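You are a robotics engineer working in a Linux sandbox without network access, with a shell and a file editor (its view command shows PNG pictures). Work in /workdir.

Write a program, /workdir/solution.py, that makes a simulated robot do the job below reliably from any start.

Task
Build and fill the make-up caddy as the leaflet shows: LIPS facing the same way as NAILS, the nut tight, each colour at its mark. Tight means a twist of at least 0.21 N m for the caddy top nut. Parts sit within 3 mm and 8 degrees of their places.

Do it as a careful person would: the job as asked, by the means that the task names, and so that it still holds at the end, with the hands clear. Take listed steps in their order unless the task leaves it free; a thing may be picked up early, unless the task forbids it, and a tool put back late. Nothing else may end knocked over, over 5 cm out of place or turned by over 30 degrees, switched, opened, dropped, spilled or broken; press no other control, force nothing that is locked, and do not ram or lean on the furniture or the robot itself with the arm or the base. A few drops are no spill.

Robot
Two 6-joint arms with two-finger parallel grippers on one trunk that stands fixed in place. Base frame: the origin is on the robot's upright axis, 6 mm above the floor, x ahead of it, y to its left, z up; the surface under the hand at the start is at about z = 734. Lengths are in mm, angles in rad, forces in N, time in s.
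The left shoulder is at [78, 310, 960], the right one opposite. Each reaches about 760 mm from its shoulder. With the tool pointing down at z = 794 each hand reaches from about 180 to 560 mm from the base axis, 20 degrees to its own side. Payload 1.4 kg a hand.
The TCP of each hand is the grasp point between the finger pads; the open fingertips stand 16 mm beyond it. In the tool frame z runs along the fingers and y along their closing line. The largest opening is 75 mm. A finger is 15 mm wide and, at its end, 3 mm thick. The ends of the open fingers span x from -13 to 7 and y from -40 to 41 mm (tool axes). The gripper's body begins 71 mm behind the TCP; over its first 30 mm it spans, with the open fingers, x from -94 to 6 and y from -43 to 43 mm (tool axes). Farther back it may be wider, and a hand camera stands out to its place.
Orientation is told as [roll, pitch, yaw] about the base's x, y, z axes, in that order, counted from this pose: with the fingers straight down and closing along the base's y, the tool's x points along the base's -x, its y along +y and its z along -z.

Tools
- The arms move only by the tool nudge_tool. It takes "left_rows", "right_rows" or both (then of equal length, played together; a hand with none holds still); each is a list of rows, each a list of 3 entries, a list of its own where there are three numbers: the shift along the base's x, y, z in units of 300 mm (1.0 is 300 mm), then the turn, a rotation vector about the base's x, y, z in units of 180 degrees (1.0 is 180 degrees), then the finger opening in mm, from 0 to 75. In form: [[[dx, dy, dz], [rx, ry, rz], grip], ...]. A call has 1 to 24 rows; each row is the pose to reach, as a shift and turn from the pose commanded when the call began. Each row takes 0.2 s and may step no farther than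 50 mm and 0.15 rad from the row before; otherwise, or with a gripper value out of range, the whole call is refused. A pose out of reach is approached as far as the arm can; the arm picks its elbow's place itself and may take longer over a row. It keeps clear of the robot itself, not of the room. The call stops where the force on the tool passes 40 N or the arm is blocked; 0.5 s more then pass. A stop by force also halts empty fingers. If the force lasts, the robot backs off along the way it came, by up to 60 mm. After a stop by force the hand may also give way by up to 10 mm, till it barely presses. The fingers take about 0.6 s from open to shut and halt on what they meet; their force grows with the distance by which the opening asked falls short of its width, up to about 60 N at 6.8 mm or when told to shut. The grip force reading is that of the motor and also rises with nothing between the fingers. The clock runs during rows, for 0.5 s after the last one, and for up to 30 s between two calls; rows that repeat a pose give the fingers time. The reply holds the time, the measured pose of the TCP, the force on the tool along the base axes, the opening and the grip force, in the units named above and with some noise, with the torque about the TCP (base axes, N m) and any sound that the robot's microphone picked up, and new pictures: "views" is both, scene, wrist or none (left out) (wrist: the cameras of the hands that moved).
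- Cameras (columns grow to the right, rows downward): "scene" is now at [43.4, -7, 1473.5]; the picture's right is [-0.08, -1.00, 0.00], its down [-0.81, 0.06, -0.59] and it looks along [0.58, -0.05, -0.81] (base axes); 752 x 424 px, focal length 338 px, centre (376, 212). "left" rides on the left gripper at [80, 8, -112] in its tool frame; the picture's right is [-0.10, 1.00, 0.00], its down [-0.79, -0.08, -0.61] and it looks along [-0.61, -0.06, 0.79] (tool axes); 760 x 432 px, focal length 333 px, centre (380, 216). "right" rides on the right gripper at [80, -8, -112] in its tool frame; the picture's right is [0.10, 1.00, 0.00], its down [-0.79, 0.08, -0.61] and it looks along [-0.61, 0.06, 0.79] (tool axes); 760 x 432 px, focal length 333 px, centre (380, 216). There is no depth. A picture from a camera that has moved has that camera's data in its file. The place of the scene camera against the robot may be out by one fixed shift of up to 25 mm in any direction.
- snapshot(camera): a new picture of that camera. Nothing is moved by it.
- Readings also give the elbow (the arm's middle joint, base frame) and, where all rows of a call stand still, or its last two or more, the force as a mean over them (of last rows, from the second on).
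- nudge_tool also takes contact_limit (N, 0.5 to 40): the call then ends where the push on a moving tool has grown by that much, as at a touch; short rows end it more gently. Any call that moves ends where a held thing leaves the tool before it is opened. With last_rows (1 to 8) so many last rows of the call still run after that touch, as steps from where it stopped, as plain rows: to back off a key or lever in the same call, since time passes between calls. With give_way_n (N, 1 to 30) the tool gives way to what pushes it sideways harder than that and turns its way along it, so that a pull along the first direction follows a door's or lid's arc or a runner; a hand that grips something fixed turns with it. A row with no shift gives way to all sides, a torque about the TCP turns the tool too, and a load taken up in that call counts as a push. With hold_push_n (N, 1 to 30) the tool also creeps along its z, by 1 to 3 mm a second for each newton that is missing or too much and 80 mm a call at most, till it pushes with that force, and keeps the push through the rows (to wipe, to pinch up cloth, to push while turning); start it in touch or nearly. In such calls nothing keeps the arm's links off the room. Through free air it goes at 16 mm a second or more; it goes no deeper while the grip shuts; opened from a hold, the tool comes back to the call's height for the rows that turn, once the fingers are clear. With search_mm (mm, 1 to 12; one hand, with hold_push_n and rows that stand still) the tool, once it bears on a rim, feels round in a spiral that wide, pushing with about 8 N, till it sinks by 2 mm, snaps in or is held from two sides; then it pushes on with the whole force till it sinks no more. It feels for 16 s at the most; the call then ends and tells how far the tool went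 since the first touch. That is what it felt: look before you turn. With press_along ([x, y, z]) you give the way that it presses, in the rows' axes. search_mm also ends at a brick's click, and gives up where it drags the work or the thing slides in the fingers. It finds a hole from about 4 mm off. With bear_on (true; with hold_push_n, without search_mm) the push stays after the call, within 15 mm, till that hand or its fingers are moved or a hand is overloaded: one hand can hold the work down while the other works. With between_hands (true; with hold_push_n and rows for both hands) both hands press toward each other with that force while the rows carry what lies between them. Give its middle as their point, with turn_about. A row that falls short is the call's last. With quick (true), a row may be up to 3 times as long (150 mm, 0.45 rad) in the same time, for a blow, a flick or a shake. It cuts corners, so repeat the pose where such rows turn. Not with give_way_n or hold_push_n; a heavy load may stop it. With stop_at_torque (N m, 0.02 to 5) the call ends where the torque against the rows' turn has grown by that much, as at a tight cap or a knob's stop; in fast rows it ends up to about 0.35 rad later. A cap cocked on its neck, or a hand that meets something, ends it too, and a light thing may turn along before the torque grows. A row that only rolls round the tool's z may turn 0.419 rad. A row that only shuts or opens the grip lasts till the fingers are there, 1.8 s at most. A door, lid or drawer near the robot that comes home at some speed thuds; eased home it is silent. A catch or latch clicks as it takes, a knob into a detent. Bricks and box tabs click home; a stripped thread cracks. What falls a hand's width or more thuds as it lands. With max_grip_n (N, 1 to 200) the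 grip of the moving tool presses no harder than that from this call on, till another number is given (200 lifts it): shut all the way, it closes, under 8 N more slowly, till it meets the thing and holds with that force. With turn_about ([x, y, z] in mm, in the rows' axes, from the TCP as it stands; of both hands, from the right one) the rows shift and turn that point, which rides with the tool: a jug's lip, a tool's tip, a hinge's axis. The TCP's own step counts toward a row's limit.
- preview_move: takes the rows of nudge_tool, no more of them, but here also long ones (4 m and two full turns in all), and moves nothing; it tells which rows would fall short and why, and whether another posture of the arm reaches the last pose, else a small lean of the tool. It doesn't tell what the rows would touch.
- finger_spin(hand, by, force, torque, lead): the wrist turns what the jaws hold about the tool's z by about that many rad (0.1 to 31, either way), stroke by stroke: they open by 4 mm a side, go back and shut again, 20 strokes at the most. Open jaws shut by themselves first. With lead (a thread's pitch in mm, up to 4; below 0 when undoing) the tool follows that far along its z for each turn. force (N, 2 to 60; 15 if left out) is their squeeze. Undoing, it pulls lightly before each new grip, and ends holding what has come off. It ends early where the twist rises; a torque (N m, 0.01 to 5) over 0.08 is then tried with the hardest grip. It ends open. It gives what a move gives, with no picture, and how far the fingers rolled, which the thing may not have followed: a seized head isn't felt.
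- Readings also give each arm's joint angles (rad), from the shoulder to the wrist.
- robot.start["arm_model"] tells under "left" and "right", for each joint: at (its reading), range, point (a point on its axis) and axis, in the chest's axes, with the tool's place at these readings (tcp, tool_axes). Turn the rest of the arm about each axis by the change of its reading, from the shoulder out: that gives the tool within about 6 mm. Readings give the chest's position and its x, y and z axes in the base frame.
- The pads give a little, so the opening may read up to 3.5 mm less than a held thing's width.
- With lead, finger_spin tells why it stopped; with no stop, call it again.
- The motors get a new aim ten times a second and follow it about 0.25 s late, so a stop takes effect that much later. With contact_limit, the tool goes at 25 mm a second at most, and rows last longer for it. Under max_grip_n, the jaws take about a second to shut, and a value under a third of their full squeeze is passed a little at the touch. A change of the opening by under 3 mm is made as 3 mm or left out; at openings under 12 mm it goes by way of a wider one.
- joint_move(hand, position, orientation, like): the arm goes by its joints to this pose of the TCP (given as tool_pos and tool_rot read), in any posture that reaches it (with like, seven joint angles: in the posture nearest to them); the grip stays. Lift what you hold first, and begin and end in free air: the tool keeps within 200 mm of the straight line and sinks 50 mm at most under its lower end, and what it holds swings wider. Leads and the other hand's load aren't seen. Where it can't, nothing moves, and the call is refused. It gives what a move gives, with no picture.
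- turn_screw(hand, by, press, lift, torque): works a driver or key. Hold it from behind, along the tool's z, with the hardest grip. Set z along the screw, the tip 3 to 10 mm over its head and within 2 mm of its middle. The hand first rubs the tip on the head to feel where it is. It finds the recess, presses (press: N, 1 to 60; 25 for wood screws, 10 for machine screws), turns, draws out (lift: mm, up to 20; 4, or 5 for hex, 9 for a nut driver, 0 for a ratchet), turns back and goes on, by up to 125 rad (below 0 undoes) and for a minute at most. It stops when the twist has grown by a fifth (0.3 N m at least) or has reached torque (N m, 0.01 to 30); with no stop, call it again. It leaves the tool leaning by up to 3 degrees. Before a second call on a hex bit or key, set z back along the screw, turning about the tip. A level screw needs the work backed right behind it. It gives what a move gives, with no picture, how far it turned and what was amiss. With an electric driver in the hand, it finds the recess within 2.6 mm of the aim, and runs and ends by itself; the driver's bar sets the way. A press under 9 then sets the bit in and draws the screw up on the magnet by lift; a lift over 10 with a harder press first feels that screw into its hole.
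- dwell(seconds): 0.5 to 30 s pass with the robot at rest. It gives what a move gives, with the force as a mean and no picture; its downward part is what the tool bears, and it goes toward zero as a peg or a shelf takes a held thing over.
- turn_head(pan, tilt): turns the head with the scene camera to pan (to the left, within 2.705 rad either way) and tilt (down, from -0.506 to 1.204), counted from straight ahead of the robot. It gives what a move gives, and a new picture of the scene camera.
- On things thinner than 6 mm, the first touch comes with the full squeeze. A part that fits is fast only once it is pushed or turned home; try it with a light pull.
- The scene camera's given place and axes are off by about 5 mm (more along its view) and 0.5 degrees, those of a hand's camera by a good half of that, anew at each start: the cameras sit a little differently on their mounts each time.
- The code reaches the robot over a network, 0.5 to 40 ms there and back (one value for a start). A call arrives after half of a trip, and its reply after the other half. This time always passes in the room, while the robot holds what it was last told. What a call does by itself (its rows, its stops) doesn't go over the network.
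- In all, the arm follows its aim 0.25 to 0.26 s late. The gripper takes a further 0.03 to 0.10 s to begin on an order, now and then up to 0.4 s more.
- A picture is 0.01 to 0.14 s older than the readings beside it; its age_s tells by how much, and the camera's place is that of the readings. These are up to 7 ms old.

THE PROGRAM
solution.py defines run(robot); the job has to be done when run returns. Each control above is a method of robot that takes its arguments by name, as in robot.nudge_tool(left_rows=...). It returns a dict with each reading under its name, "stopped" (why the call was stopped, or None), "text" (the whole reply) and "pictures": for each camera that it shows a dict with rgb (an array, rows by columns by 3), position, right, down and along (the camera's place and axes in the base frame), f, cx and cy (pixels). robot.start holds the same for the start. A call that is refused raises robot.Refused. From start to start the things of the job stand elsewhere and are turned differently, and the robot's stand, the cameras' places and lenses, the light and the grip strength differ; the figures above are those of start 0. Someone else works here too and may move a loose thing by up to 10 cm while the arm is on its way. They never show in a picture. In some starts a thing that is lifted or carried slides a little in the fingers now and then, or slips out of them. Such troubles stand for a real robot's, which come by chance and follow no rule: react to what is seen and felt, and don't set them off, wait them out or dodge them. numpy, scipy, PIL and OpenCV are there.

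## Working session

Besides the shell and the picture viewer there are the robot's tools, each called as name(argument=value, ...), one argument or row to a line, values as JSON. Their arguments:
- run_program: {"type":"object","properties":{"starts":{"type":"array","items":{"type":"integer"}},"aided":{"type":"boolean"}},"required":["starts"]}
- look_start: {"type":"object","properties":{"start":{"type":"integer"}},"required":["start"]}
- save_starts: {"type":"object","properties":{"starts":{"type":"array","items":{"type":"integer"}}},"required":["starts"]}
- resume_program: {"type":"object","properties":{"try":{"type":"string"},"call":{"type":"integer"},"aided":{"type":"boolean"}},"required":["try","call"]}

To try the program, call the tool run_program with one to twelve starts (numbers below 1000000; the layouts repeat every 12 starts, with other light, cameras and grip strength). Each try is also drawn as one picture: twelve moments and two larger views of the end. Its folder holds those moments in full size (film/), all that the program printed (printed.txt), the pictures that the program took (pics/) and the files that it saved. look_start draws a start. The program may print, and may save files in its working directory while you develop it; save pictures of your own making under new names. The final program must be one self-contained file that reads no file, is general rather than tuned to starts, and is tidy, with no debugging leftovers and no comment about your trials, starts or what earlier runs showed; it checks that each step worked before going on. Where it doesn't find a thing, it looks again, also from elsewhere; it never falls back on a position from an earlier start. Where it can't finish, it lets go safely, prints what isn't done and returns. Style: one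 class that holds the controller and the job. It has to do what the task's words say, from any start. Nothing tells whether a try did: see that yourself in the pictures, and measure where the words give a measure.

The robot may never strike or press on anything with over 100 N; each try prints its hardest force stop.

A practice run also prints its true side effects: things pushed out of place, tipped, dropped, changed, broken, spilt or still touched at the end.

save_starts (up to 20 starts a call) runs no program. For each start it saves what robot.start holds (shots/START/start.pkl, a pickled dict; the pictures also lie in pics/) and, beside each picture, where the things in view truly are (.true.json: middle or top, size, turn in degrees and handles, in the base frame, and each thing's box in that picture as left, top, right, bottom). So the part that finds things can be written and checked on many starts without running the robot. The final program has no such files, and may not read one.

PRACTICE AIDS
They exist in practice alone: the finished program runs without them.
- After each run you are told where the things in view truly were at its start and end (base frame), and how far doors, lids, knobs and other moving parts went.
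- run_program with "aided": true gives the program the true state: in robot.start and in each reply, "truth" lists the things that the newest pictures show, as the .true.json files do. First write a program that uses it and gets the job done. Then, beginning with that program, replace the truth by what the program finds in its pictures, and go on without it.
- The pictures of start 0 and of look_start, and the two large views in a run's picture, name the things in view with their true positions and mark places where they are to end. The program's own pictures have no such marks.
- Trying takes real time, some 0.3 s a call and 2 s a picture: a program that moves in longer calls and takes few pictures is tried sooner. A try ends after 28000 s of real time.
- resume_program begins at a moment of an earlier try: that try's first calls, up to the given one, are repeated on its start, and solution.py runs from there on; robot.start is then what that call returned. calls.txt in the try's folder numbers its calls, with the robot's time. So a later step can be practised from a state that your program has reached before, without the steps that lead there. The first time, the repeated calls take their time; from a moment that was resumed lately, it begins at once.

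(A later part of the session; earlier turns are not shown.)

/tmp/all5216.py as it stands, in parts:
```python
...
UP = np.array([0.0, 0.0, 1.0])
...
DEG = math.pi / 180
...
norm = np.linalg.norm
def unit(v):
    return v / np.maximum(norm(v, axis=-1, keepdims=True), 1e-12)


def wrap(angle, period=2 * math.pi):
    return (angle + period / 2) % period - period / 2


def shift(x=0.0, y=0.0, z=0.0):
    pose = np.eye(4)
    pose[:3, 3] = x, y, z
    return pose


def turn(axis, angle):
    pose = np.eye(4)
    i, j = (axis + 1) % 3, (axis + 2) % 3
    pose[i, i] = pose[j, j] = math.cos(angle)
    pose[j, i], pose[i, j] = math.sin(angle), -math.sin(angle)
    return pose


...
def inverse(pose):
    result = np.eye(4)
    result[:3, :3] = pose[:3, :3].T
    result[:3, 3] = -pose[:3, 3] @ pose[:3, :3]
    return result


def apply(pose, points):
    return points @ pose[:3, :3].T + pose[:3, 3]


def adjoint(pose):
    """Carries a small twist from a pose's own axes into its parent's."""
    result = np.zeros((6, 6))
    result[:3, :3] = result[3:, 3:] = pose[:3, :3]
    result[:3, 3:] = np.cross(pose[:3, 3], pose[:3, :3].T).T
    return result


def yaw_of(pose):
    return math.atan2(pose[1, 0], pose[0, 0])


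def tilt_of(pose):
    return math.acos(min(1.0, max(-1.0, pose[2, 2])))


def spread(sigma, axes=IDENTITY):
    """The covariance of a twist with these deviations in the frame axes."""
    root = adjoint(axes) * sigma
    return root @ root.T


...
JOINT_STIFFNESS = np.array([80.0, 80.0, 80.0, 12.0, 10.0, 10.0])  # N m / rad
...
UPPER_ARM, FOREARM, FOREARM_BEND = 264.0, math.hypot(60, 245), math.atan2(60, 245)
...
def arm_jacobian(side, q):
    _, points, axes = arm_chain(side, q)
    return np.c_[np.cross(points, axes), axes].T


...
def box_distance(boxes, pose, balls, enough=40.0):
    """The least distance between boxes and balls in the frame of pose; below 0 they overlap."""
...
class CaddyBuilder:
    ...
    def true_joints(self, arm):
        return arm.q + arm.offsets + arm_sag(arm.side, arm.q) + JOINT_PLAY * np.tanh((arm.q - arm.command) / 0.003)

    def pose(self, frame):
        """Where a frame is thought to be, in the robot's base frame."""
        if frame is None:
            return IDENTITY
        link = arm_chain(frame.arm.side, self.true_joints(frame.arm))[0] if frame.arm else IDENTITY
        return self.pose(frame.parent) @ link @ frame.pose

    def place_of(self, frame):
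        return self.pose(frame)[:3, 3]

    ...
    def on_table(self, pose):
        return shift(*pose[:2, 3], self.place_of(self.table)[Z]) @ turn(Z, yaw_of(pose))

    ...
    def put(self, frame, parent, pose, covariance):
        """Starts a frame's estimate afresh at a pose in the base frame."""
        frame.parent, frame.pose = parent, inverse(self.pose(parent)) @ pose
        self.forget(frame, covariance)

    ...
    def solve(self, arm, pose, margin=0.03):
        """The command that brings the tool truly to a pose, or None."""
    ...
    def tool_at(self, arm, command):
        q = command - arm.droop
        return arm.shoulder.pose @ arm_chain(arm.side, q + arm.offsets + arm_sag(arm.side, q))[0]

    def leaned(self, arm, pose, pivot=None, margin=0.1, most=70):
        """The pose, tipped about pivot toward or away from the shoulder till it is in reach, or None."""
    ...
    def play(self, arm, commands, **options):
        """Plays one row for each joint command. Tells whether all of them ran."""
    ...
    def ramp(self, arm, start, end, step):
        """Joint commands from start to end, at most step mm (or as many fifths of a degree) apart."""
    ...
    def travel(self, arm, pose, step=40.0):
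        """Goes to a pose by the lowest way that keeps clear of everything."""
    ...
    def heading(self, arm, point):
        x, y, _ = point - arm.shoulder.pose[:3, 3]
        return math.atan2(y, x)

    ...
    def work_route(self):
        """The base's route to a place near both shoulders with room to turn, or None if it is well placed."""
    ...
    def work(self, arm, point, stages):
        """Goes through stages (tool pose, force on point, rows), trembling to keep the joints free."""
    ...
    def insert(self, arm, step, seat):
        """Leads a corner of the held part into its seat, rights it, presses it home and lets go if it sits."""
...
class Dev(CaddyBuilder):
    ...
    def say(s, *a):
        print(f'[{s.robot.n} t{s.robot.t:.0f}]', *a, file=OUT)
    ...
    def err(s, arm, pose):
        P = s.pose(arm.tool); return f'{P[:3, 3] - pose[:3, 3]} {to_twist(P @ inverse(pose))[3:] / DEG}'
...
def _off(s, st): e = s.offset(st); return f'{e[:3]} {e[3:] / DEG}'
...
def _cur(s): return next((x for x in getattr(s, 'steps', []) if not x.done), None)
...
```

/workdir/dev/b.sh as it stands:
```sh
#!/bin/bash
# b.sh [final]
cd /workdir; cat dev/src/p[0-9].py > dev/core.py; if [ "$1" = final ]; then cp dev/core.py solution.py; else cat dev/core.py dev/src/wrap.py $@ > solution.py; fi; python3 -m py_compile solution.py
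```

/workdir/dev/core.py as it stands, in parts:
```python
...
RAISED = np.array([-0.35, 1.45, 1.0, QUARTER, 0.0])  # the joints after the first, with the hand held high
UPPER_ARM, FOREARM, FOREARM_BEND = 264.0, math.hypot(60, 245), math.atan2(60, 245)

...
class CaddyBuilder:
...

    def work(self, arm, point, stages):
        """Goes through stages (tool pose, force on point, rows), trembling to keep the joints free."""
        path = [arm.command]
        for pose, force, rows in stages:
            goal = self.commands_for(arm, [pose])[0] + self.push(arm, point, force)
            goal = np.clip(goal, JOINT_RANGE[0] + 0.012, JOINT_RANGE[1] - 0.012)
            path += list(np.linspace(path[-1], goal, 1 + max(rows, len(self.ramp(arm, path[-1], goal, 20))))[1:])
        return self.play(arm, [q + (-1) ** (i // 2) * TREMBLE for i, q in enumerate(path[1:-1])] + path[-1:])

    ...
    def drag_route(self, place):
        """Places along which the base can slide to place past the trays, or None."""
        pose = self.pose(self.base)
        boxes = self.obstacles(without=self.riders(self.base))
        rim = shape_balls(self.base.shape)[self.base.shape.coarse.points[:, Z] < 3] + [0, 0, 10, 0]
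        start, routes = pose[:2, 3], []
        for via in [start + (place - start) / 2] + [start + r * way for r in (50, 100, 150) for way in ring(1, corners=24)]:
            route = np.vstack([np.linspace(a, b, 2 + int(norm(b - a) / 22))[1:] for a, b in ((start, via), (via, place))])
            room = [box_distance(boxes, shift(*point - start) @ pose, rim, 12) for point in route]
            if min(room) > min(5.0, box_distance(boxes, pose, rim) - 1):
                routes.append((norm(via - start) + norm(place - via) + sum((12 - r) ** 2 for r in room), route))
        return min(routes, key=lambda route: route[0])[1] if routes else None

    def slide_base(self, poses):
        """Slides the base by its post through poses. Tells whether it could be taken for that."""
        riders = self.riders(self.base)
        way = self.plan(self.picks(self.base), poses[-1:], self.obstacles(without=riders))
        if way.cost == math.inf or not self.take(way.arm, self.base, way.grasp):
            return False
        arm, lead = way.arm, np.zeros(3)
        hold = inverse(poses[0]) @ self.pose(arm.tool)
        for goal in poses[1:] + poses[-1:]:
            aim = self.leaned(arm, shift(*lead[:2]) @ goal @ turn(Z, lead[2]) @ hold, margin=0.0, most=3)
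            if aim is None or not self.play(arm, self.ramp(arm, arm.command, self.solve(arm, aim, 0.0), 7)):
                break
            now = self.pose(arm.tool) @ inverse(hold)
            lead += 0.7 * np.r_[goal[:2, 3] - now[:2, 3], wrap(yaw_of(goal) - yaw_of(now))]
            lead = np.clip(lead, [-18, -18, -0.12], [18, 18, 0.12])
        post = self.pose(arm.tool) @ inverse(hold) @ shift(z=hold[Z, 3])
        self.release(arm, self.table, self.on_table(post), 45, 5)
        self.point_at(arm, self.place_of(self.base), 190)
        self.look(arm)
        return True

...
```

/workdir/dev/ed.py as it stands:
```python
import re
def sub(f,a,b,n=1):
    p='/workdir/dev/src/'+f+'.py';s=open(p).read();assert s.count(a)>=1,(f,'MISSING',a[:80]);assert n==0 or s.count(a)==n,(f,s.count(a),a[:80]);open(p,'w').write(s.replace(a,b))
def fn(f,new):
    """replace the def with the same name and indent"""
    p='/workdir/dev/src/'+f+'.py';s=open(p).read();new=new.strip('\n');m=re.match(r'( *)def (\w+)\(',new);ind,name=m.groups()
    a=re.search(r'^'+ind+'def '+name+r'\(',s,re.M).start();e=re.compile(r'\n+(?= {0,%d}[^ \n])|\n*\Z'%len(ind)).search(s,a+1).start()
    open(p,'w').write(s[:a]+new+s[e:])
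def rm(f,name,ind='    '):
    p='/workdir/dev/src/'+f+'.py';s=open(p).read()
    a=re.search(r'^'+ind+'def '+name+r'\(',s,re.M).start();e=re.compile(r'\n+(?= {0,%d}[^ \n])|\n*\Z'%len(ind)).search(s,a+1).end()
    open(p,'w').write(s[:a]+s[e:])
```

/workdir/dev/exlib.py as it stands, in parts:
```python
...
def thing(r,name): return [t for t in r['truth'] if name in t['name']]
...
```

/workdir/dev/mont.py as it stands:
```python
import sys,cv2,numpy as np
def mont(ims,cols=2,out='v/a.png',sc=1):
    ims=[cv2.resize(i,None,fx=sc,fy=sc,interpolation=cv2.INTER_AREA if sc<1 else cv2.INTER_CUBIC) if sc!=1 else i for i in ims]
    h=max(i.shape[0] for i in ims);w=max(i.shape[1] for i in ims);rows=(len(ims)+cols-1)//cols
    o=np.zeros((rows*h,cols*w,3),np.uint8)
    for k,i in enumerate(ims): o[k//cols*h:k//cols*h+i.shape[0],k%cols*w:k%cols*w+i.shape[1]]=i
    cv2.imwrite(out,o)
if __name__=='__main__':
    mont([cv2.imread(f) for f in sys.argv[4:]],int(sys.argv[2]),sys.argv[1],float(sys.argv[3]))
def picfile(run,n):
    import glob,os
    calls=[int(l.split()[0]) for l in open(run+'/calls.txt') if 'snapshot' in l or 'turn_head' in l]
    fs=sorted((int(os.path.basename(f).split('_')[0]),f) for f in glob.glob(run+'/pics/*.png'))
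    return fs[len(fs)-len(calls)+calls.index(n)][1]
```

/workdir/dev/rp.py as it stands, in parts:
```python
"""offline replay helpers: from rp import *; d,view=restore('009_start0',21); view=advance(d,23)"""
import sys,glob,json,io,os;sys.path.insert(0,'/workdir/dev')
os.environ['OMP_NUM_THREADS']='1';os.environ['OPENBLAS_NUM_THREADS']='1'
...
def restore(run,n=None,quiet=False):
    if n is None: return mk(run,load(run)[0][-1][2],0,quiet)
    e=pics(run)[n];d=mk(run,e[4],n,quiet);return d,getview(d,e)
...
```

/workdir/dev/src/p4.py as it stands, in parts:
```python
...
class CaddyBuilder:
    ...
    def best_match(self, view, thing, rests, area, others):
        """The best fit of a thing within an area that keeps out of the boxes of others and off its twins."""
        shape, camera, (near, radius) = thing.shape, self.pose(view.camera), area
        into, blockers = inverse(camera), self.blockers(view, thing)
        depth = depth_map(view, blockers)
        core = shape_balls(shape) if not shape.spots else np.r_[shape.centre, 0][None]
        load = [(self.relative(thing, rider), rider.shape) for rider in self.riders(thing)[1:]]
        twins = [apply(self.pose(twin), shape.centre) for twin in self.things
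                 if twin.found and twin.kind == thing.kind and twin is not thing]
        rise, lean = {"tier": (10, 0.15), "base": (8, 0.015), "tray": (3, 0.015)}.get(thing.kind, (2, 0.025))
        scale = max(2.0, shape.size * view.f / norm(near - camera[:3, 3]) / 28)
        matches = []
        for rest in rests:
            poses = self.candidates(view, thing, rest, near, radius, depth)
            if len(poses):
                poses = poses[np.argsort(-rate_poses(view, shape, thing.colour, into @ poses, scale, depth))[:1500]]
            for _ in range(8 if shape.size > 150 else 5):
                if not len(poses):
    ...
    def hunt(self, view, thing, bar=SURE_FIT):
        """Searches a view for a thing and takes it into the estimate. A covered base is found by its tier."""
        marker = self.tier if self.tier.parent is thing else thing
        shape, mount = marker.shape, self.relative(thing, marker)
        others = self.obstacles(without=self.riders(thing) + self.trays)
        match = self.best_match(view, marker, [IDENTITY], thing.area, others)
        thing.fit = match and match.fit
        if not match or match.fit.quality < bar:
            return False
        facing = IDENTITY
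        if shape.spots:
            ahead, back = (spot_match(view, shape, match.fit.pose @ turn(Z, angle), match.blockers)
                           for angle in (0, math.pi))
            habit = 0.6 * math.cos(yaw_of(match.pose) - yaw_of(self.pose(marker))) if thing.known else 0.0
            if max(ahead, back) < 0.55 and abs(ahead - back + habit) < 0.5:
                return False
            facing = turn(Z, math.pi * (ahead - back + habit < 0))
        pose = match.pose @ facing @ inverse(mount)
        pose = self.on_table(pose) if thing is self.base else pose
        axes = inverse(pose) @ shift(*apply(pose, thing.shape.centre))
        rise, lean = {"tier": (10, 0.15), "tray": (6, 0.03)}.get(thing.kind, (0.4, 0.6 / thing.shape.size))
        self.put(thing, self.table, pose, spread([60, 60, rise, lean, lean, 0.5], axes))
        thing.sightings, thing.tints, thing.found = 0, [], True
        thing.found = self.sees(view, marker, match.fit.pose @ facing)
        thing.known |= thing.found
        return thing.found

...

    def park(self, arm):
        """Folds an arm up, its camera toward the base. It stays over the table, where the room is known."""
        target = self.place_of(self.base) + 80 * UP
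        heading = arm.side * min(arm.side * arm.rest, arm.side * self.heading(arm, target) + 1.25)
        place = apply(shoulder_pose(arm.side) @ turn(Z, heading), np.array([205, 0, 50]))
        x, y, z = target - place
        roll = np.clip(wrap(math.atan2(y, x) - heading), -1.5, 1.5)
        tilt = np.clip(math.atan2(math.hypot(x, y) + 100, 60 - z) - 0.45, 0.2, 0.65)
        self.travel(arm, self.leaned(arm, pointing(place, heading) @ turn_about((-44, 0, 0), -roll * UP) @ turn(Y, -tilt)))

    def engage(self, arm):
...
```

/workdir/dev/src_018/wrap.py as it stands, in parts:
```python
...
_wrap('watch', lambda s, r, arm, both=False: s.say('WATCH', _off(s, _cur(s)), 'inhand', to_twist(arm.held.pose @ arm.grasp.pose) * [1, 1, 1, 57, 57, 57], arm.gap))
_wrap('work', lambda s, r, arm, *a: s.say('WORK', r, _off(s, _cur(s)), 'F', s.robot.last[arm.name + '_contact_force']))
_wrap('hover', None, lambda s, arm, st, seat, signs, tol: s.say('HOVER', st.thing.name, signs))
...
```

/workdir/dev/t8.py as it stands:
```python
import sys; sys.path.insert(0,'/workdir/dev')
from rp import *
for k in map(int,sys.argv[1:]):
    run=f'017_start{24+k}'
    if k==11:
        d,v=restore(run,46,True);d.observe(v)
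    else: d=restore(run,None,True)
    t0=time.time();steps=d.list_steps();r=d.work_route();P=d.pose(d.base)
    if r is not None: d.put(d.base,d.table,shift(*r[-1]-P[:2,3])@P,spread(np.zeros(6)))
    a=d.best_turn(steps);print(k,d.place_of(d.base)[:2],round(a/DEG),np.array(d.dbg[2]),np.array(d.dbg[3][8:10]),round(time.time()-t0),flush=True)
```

View /workdir/v/a.png

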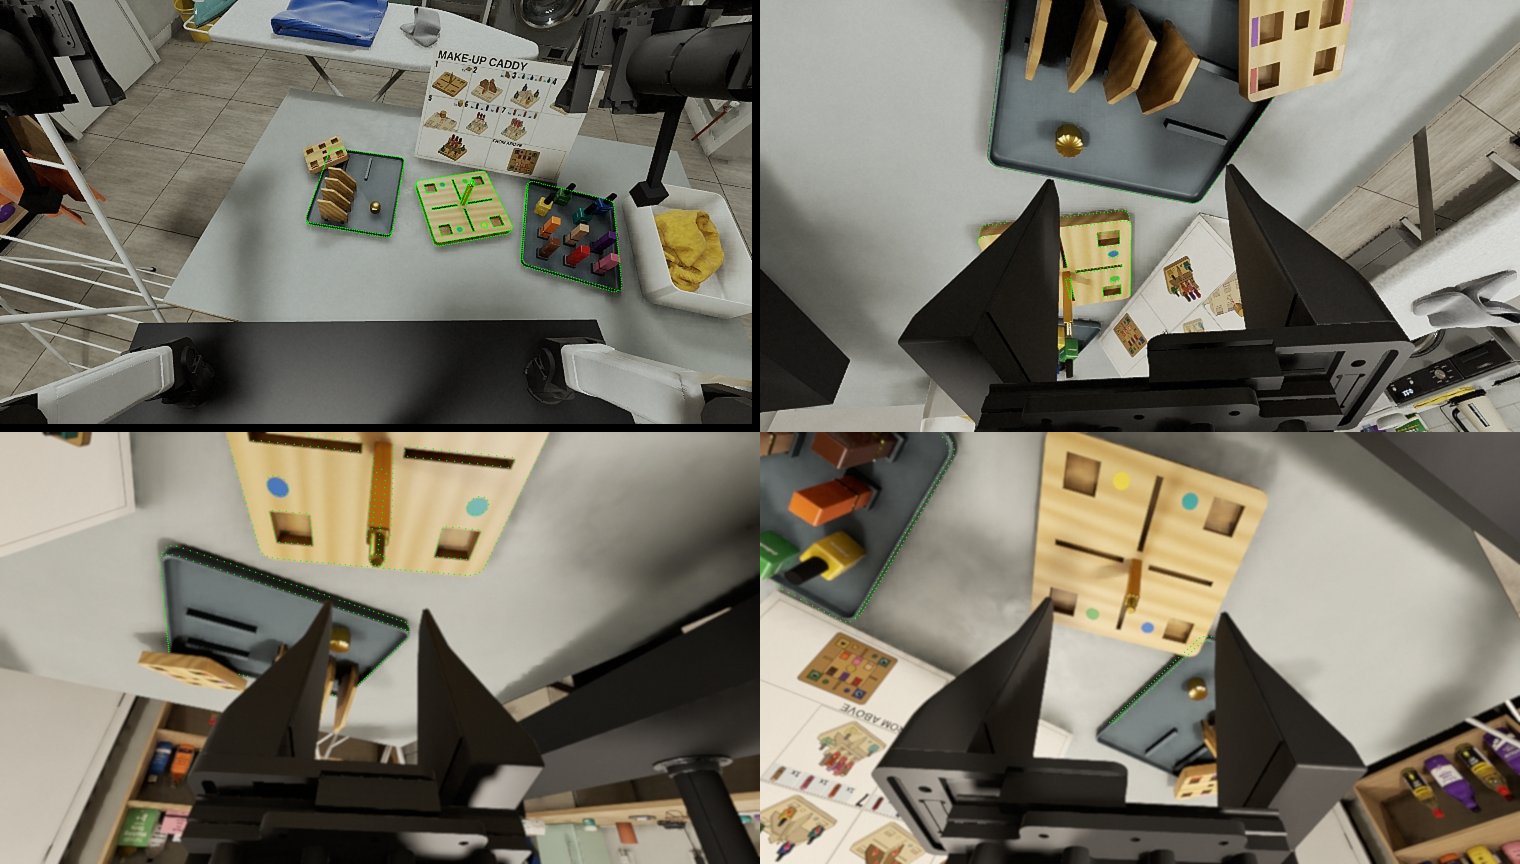

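```bash
cd /workdir/dev && cat > /tmp/e.py <<'E'
import sys; sys.path.insert(0,'/workdir/dev')
from ed import *
fn('p4','''
    def park(self, arm):
        """Folds an arm up, its camera toward the base. It stays over the table, where the room is known."""
        target = self.place_of(self.base) + 60 * UP
        outward = min(arm.side * arm.rest, arm.side * self.heading(arm, target) + 1.25)
        wrists = product(np.linspace(0.9, 1.4, 4), np.linspace(0.9, 2.24, 9), np.linspace(-1.8, 1.8, 13))
        poses = [self.tool_at(arm, np.r_[-outward, FOLDED, wrist]) for wrist in wrists]
        sights = np.array([unit(apply(inverse(pose @ arm.camera.pose), target)) for pose in poses])
        self.travel(arm, poses[np.argmax(sights @ PAST_FINGERS - 0.06 * np.array(poses)[:, Z, Z])])
''')
sub('p1','''UPPER_ARM, FOREARM,''','''FOLDED = np.array([-0.3, 1.75])  # the shoulder and the elbow of an arm that waits
PAST_FINGERS = np.array([0.0, -0.28, 0.96])  # the middle of a hand camera's free view
UPPER_ARM, FOREARM,''')
fn('p6','''
    def push(self, arm, point, force, twist=0.0):
        """What must be added to the command for the tool to bear on a point with a force and a twist about z."""
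        wrench = adjoint(arm.shoulder.pose).T @ np.r_[force, np.cross(point, force) + 1000 * twist * UP]
        return wrench @ arm_jacobian(arm.side, self.true_joints(arm)) / 1000 / JOINT_STIFFNESS
''')
sub('p6','''            room = [box_distance(boxes, shift(*point - start) @ pose, rim, 12) for point in route]
            if min(room) > min(5.0, box_distance(boxes, pose, rim) - 1):
                routes.append((norm(via - start) + norm(place - via) + sum((12 - r) ** 2 for r in room), route))
''','''            room = np.array([box_distance(boxes, shift(*point - start) @ pose, rim, 28) for point in route])
            if min(room) > min(5.0, box_distance(boxes, pose, rim) - 1):
                routes.append((norm(via - start) + norm(place - via) + 0.3 * np.sum((28 - room) ** 2), route))
''')
sub('p6','''        arm, lead = way.arm, np.zeros(3)
        hold = inverse(poses[0]) @ self.pose(arm.tool)
        for goal in poses[1:] + poses[-1:]:
            aim = self.leaned(arm, shift(*lead[:2]) @ goal @ turn(Z, lead[2]) @ hold, margin=0.0, most=3)
            if aim is None or not self.play(arm, self.ramp(arm, arm.command, self.solve(arm, aim, 0.0), 7)):
                break
            now = self.pose(arm.tool) @ inverse(hold)
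            lead += 0.7 * np.r_[goal[:2, 3] - now[:2, 3], wrap(yaw_of(goal) - yaw_of(now))]
            lead = np.clip(lead, [-18, -18, -0.12], [18, 18, 0.12])
''','''        arm, pull = way.arm, np.zeros(3)
        hold = inverse(poses[0]) @ self.pose(arm.tool)
        for goal in poses[1:] + poses[-1:] * 2:
            aim = self.leaned(arm, goal @ hold, margin=0.0, most=3)
            if aim is None or not self.work(arm, goal[:3, 3], [(aim, np.r_[pull[:2], 2.5], 5)], pull[2]):
                break
            now = self.pose(arm.tool) @ inverse(hold)
            pull += np.r_[0.2 * (goal[:2, 3] - now[:2, 3]), 5 * wrap(yaw_of(goal) - yaw_of(now))]
            pull = np.clip(pull, [-10, -10, -1], [10, 10, 1])
''')
sub('p6','"""Slides the base by its post through poses. Tells whether it could be taken for that."""','"""Slides the base by its post through poses, bearing part of its weight. Tells whether it got hold of it."""')
sub('p6','def work(self, arm, point, stages):','def work(self, arm, point, stages, twist=0.0):')
sub('p6','self.push(arm, point, force)\n','self.push(arm, point, force, twist)\n')
sub('p4','''"base": (8, 0.015), "tray": (3, 0.015)}''','''"base": (8, 0.015 + 0.03 * thing.known), "tray": (3, 0.015)}''')
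sub('p4','''        self.put(thing, self.table, pose, spread([60, 60, rise, lean, lean, 0.5], axes))
''','''        if thing is self.base and thing.known and tilt_of(self.pose(view.camera) @ match.fit.pose) > 2 * DEG:
            rise, lean = 8, 0.06
        self.put(thing, self.table, pose, spread([60, 60, rise, lean, lean, 0.5], axes))
''')
sub('wrap',"lambda s, r, arm, *a: s.say('WORK', r, _off(s, _cur(s)), 'F', s.robot.last[arm.name + '_contact_force']))","lambda s, r, arm, *a: s.say('WORK', r, _off(s, _cur(s)) if arm.held is not s.base else (s.err(arm, a[1][0][0]), a[1][0][1], round(a[2], 2)), 'F', s.robot.last[arm.name + '_contact_force']))")
E
python3 /tmp/e.py; cat > /tmp/t.py <<'E'
import sys; sys.path.insert(0,'/workdir/dev')
from rp import *
for k in range(11):
    d=restore(f'017_start{24+k}',None,True)
    for t in d.trays: d.put(t,d.table,d.on_table(d.pose(t)),spread(np.zeros(6)))
    r=d.work_route();P=d.pose(d.base)
    if r is not None: d.put(d.base,d.table,shift(*r[-1]-P[:2,3])@P,spread(np.zeros(6)))
    for arm in d.arms:
        def tr(arm,pose):
            t=apply(inverse(pose@arm.camera.pose),d.place_of(d.base)+60*UP)
            print(k,arm.name[0],d.place_of(d.base)[:2],pose[:3,3],d.solve(arm,pose),t[:2]/t[2]*333,round(norm(t)),round(norm(pose[:2,3]-d.place_of(d.base)[:2])), 0 if r is None else len(r))
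        d.travel=tr;d.park(arm)
E
python3 /tmp/t.py
```

```text
0 l [330.  30.] [ 301.5  376.7 1075.8] [-0.5 -0.3  1.8  1.4  1.1 -1.8] [-83.  -22.3] 577 348 10
0 r [330.  30.] [ 311.8 -325.2 1079.4] [-0.4 -0.3  1.7  1.4  0.9 -1.8] [ 76.1 -65.7] 584 356 10
1 l [ 350. -210.] [ 310.2  278.3 1086.3] [-0.2 -0.3  1.7  1.4  0.9 -1.8] [-26.1 -55.5] 700 490 7
1 r [ 350. -210.] [ 229.9 -483.2 1070. ] [-1.  -0.3  1.8  1.4  1.1 -1.8] [104.7 -33. ] 531 298 7
2 l [340.  20.] [ 328.8  267.4 1076. ] [-0.1 -0.3  1.8  1.4  1.1 -1.8] [-34.5 -97.6] 506 248 8
2 r [340.  20.] [ 320.8 -348.3 1092.2] [-0.4 -0.3  1.8  1.4  0.9 -1.8] [102.6 -47.3] 597 369 8
3 l [340.  10.] [ 311.   282.5 1065.1] [ 0.  -0.3  1.7  1.4  1.2 -1.8] [  5.6 -61.9] 519 274 8
3 r [340.  10.] [ 318.  -347.1 1093.2] [-0.4 -0.3  1.8  1.4  0.9 -1.8] [ 97.2 -54.9] 589 358 8
4 l [320. -10.] [ 316.1  260.4 1076.1] [-0.  -0.3  1.8  1.4  1.1 -1.8] [-21.2 -75.7] 523 270 10
4 r [320. -10.] [ 321.6 -340.4 1088.1] [-0.4 -0.3  1.7  1.4  0.9 -1.8] [112.9 -65.3] 567 330 10
5 l [340.  40.] [ 300.8  375.9 1091. ] [-0.5 -0.3  1.8  1.4  0.9 -1.8] [-120.9  -60.5] 569 338 6
5 r [340.  40.] [ 317.2 -320.2 1080.7] [-0.4 -0.3  1.8  1.4  0.9 -1.8] [ 72.4 -71.1] 583 361 6
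6 l [330.  20.] [ 304.4  359.4 1082.9] [-0.5 -0.3  1.8  1.4  0.9 -1.8] [-108.7  -52.8] 566 340 11
6 r [330.  20.] [ 320.1 -333.4 1085.1] [-0.4 -0.3  1.8  1.4  0.9 -1.8] [ 82.2 -57.2] 580 353 11
7 l [330.   0.] [ 317.   255.9 1068.9] [-0.  -0.3  1.8  1.4  1.1 -1.8] [ -5.4 -98.7] 508 256 10
7 r [330.   0.] [ 324.4 -340.7 1088.3] [-0.4 -0.3  1.8  1.4  0.9 -1.8] [ 99.9 -64.8] 580 341 10
8 l [320. -20.] [ 308.9  344.3 1083.8] [-0.4 -0.3  1.8  1.4  0.9 -1.8] [-101.9  -50.6] 590 365 9
8 r [320. -20.] [ 310.2 -364.1 1074.1] [-0.4 -0.3  1.8  1.4  1.1 -1.8] [ 91.7 -27. ] 569 344 9
9 l [340. -20.] [ 306.4  257.8 1079.6] [ 0.  -0.3  1.8  1.4  1.1 -1.8] [-12.9 -92.6] 518 280 8
9 r [340. -20.] [ 310.2 -353.2 1083.4] [-0.5 -0.3  1.8  1.4  0.9 -1.8] [101.8 -64.3] 562 335 8
10 l [340. -60.] [ 328.1  308.1 1083.2] [-0.3 -0.3  1.8  1.4  0.9 -1.8] [-72.4 -65.4] 598 368 11
10 r [340. -60.] [ 298.  -400.8 1076.4] [-0.5 -0.3  1.8  1.4  1.1 -1.8] [ 85.4 -15.4] 577 343 11
```

```bash
cd /workdir && dev/b.sh && python3 -m pyflakes dev/core.py 2>/dev/null | head; cd dev && timeout 500 python3 t8.py 1 3
```

```text
1 [ 350. -210.] -60 [0.6 9.  9.  0.  0.  0.  0.  0.  9.  2.3 0.  1.4 0.3 0.  1.5 0.3] [6.8 3.4] 6
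3 [340.  10.] -45 [0.1 0.1 0.1 1.3 0.  0.  0.  0.  0.  0.  0.  2.3 0.3 0.  2.1 0.3] [ 2. 99.] 3
```

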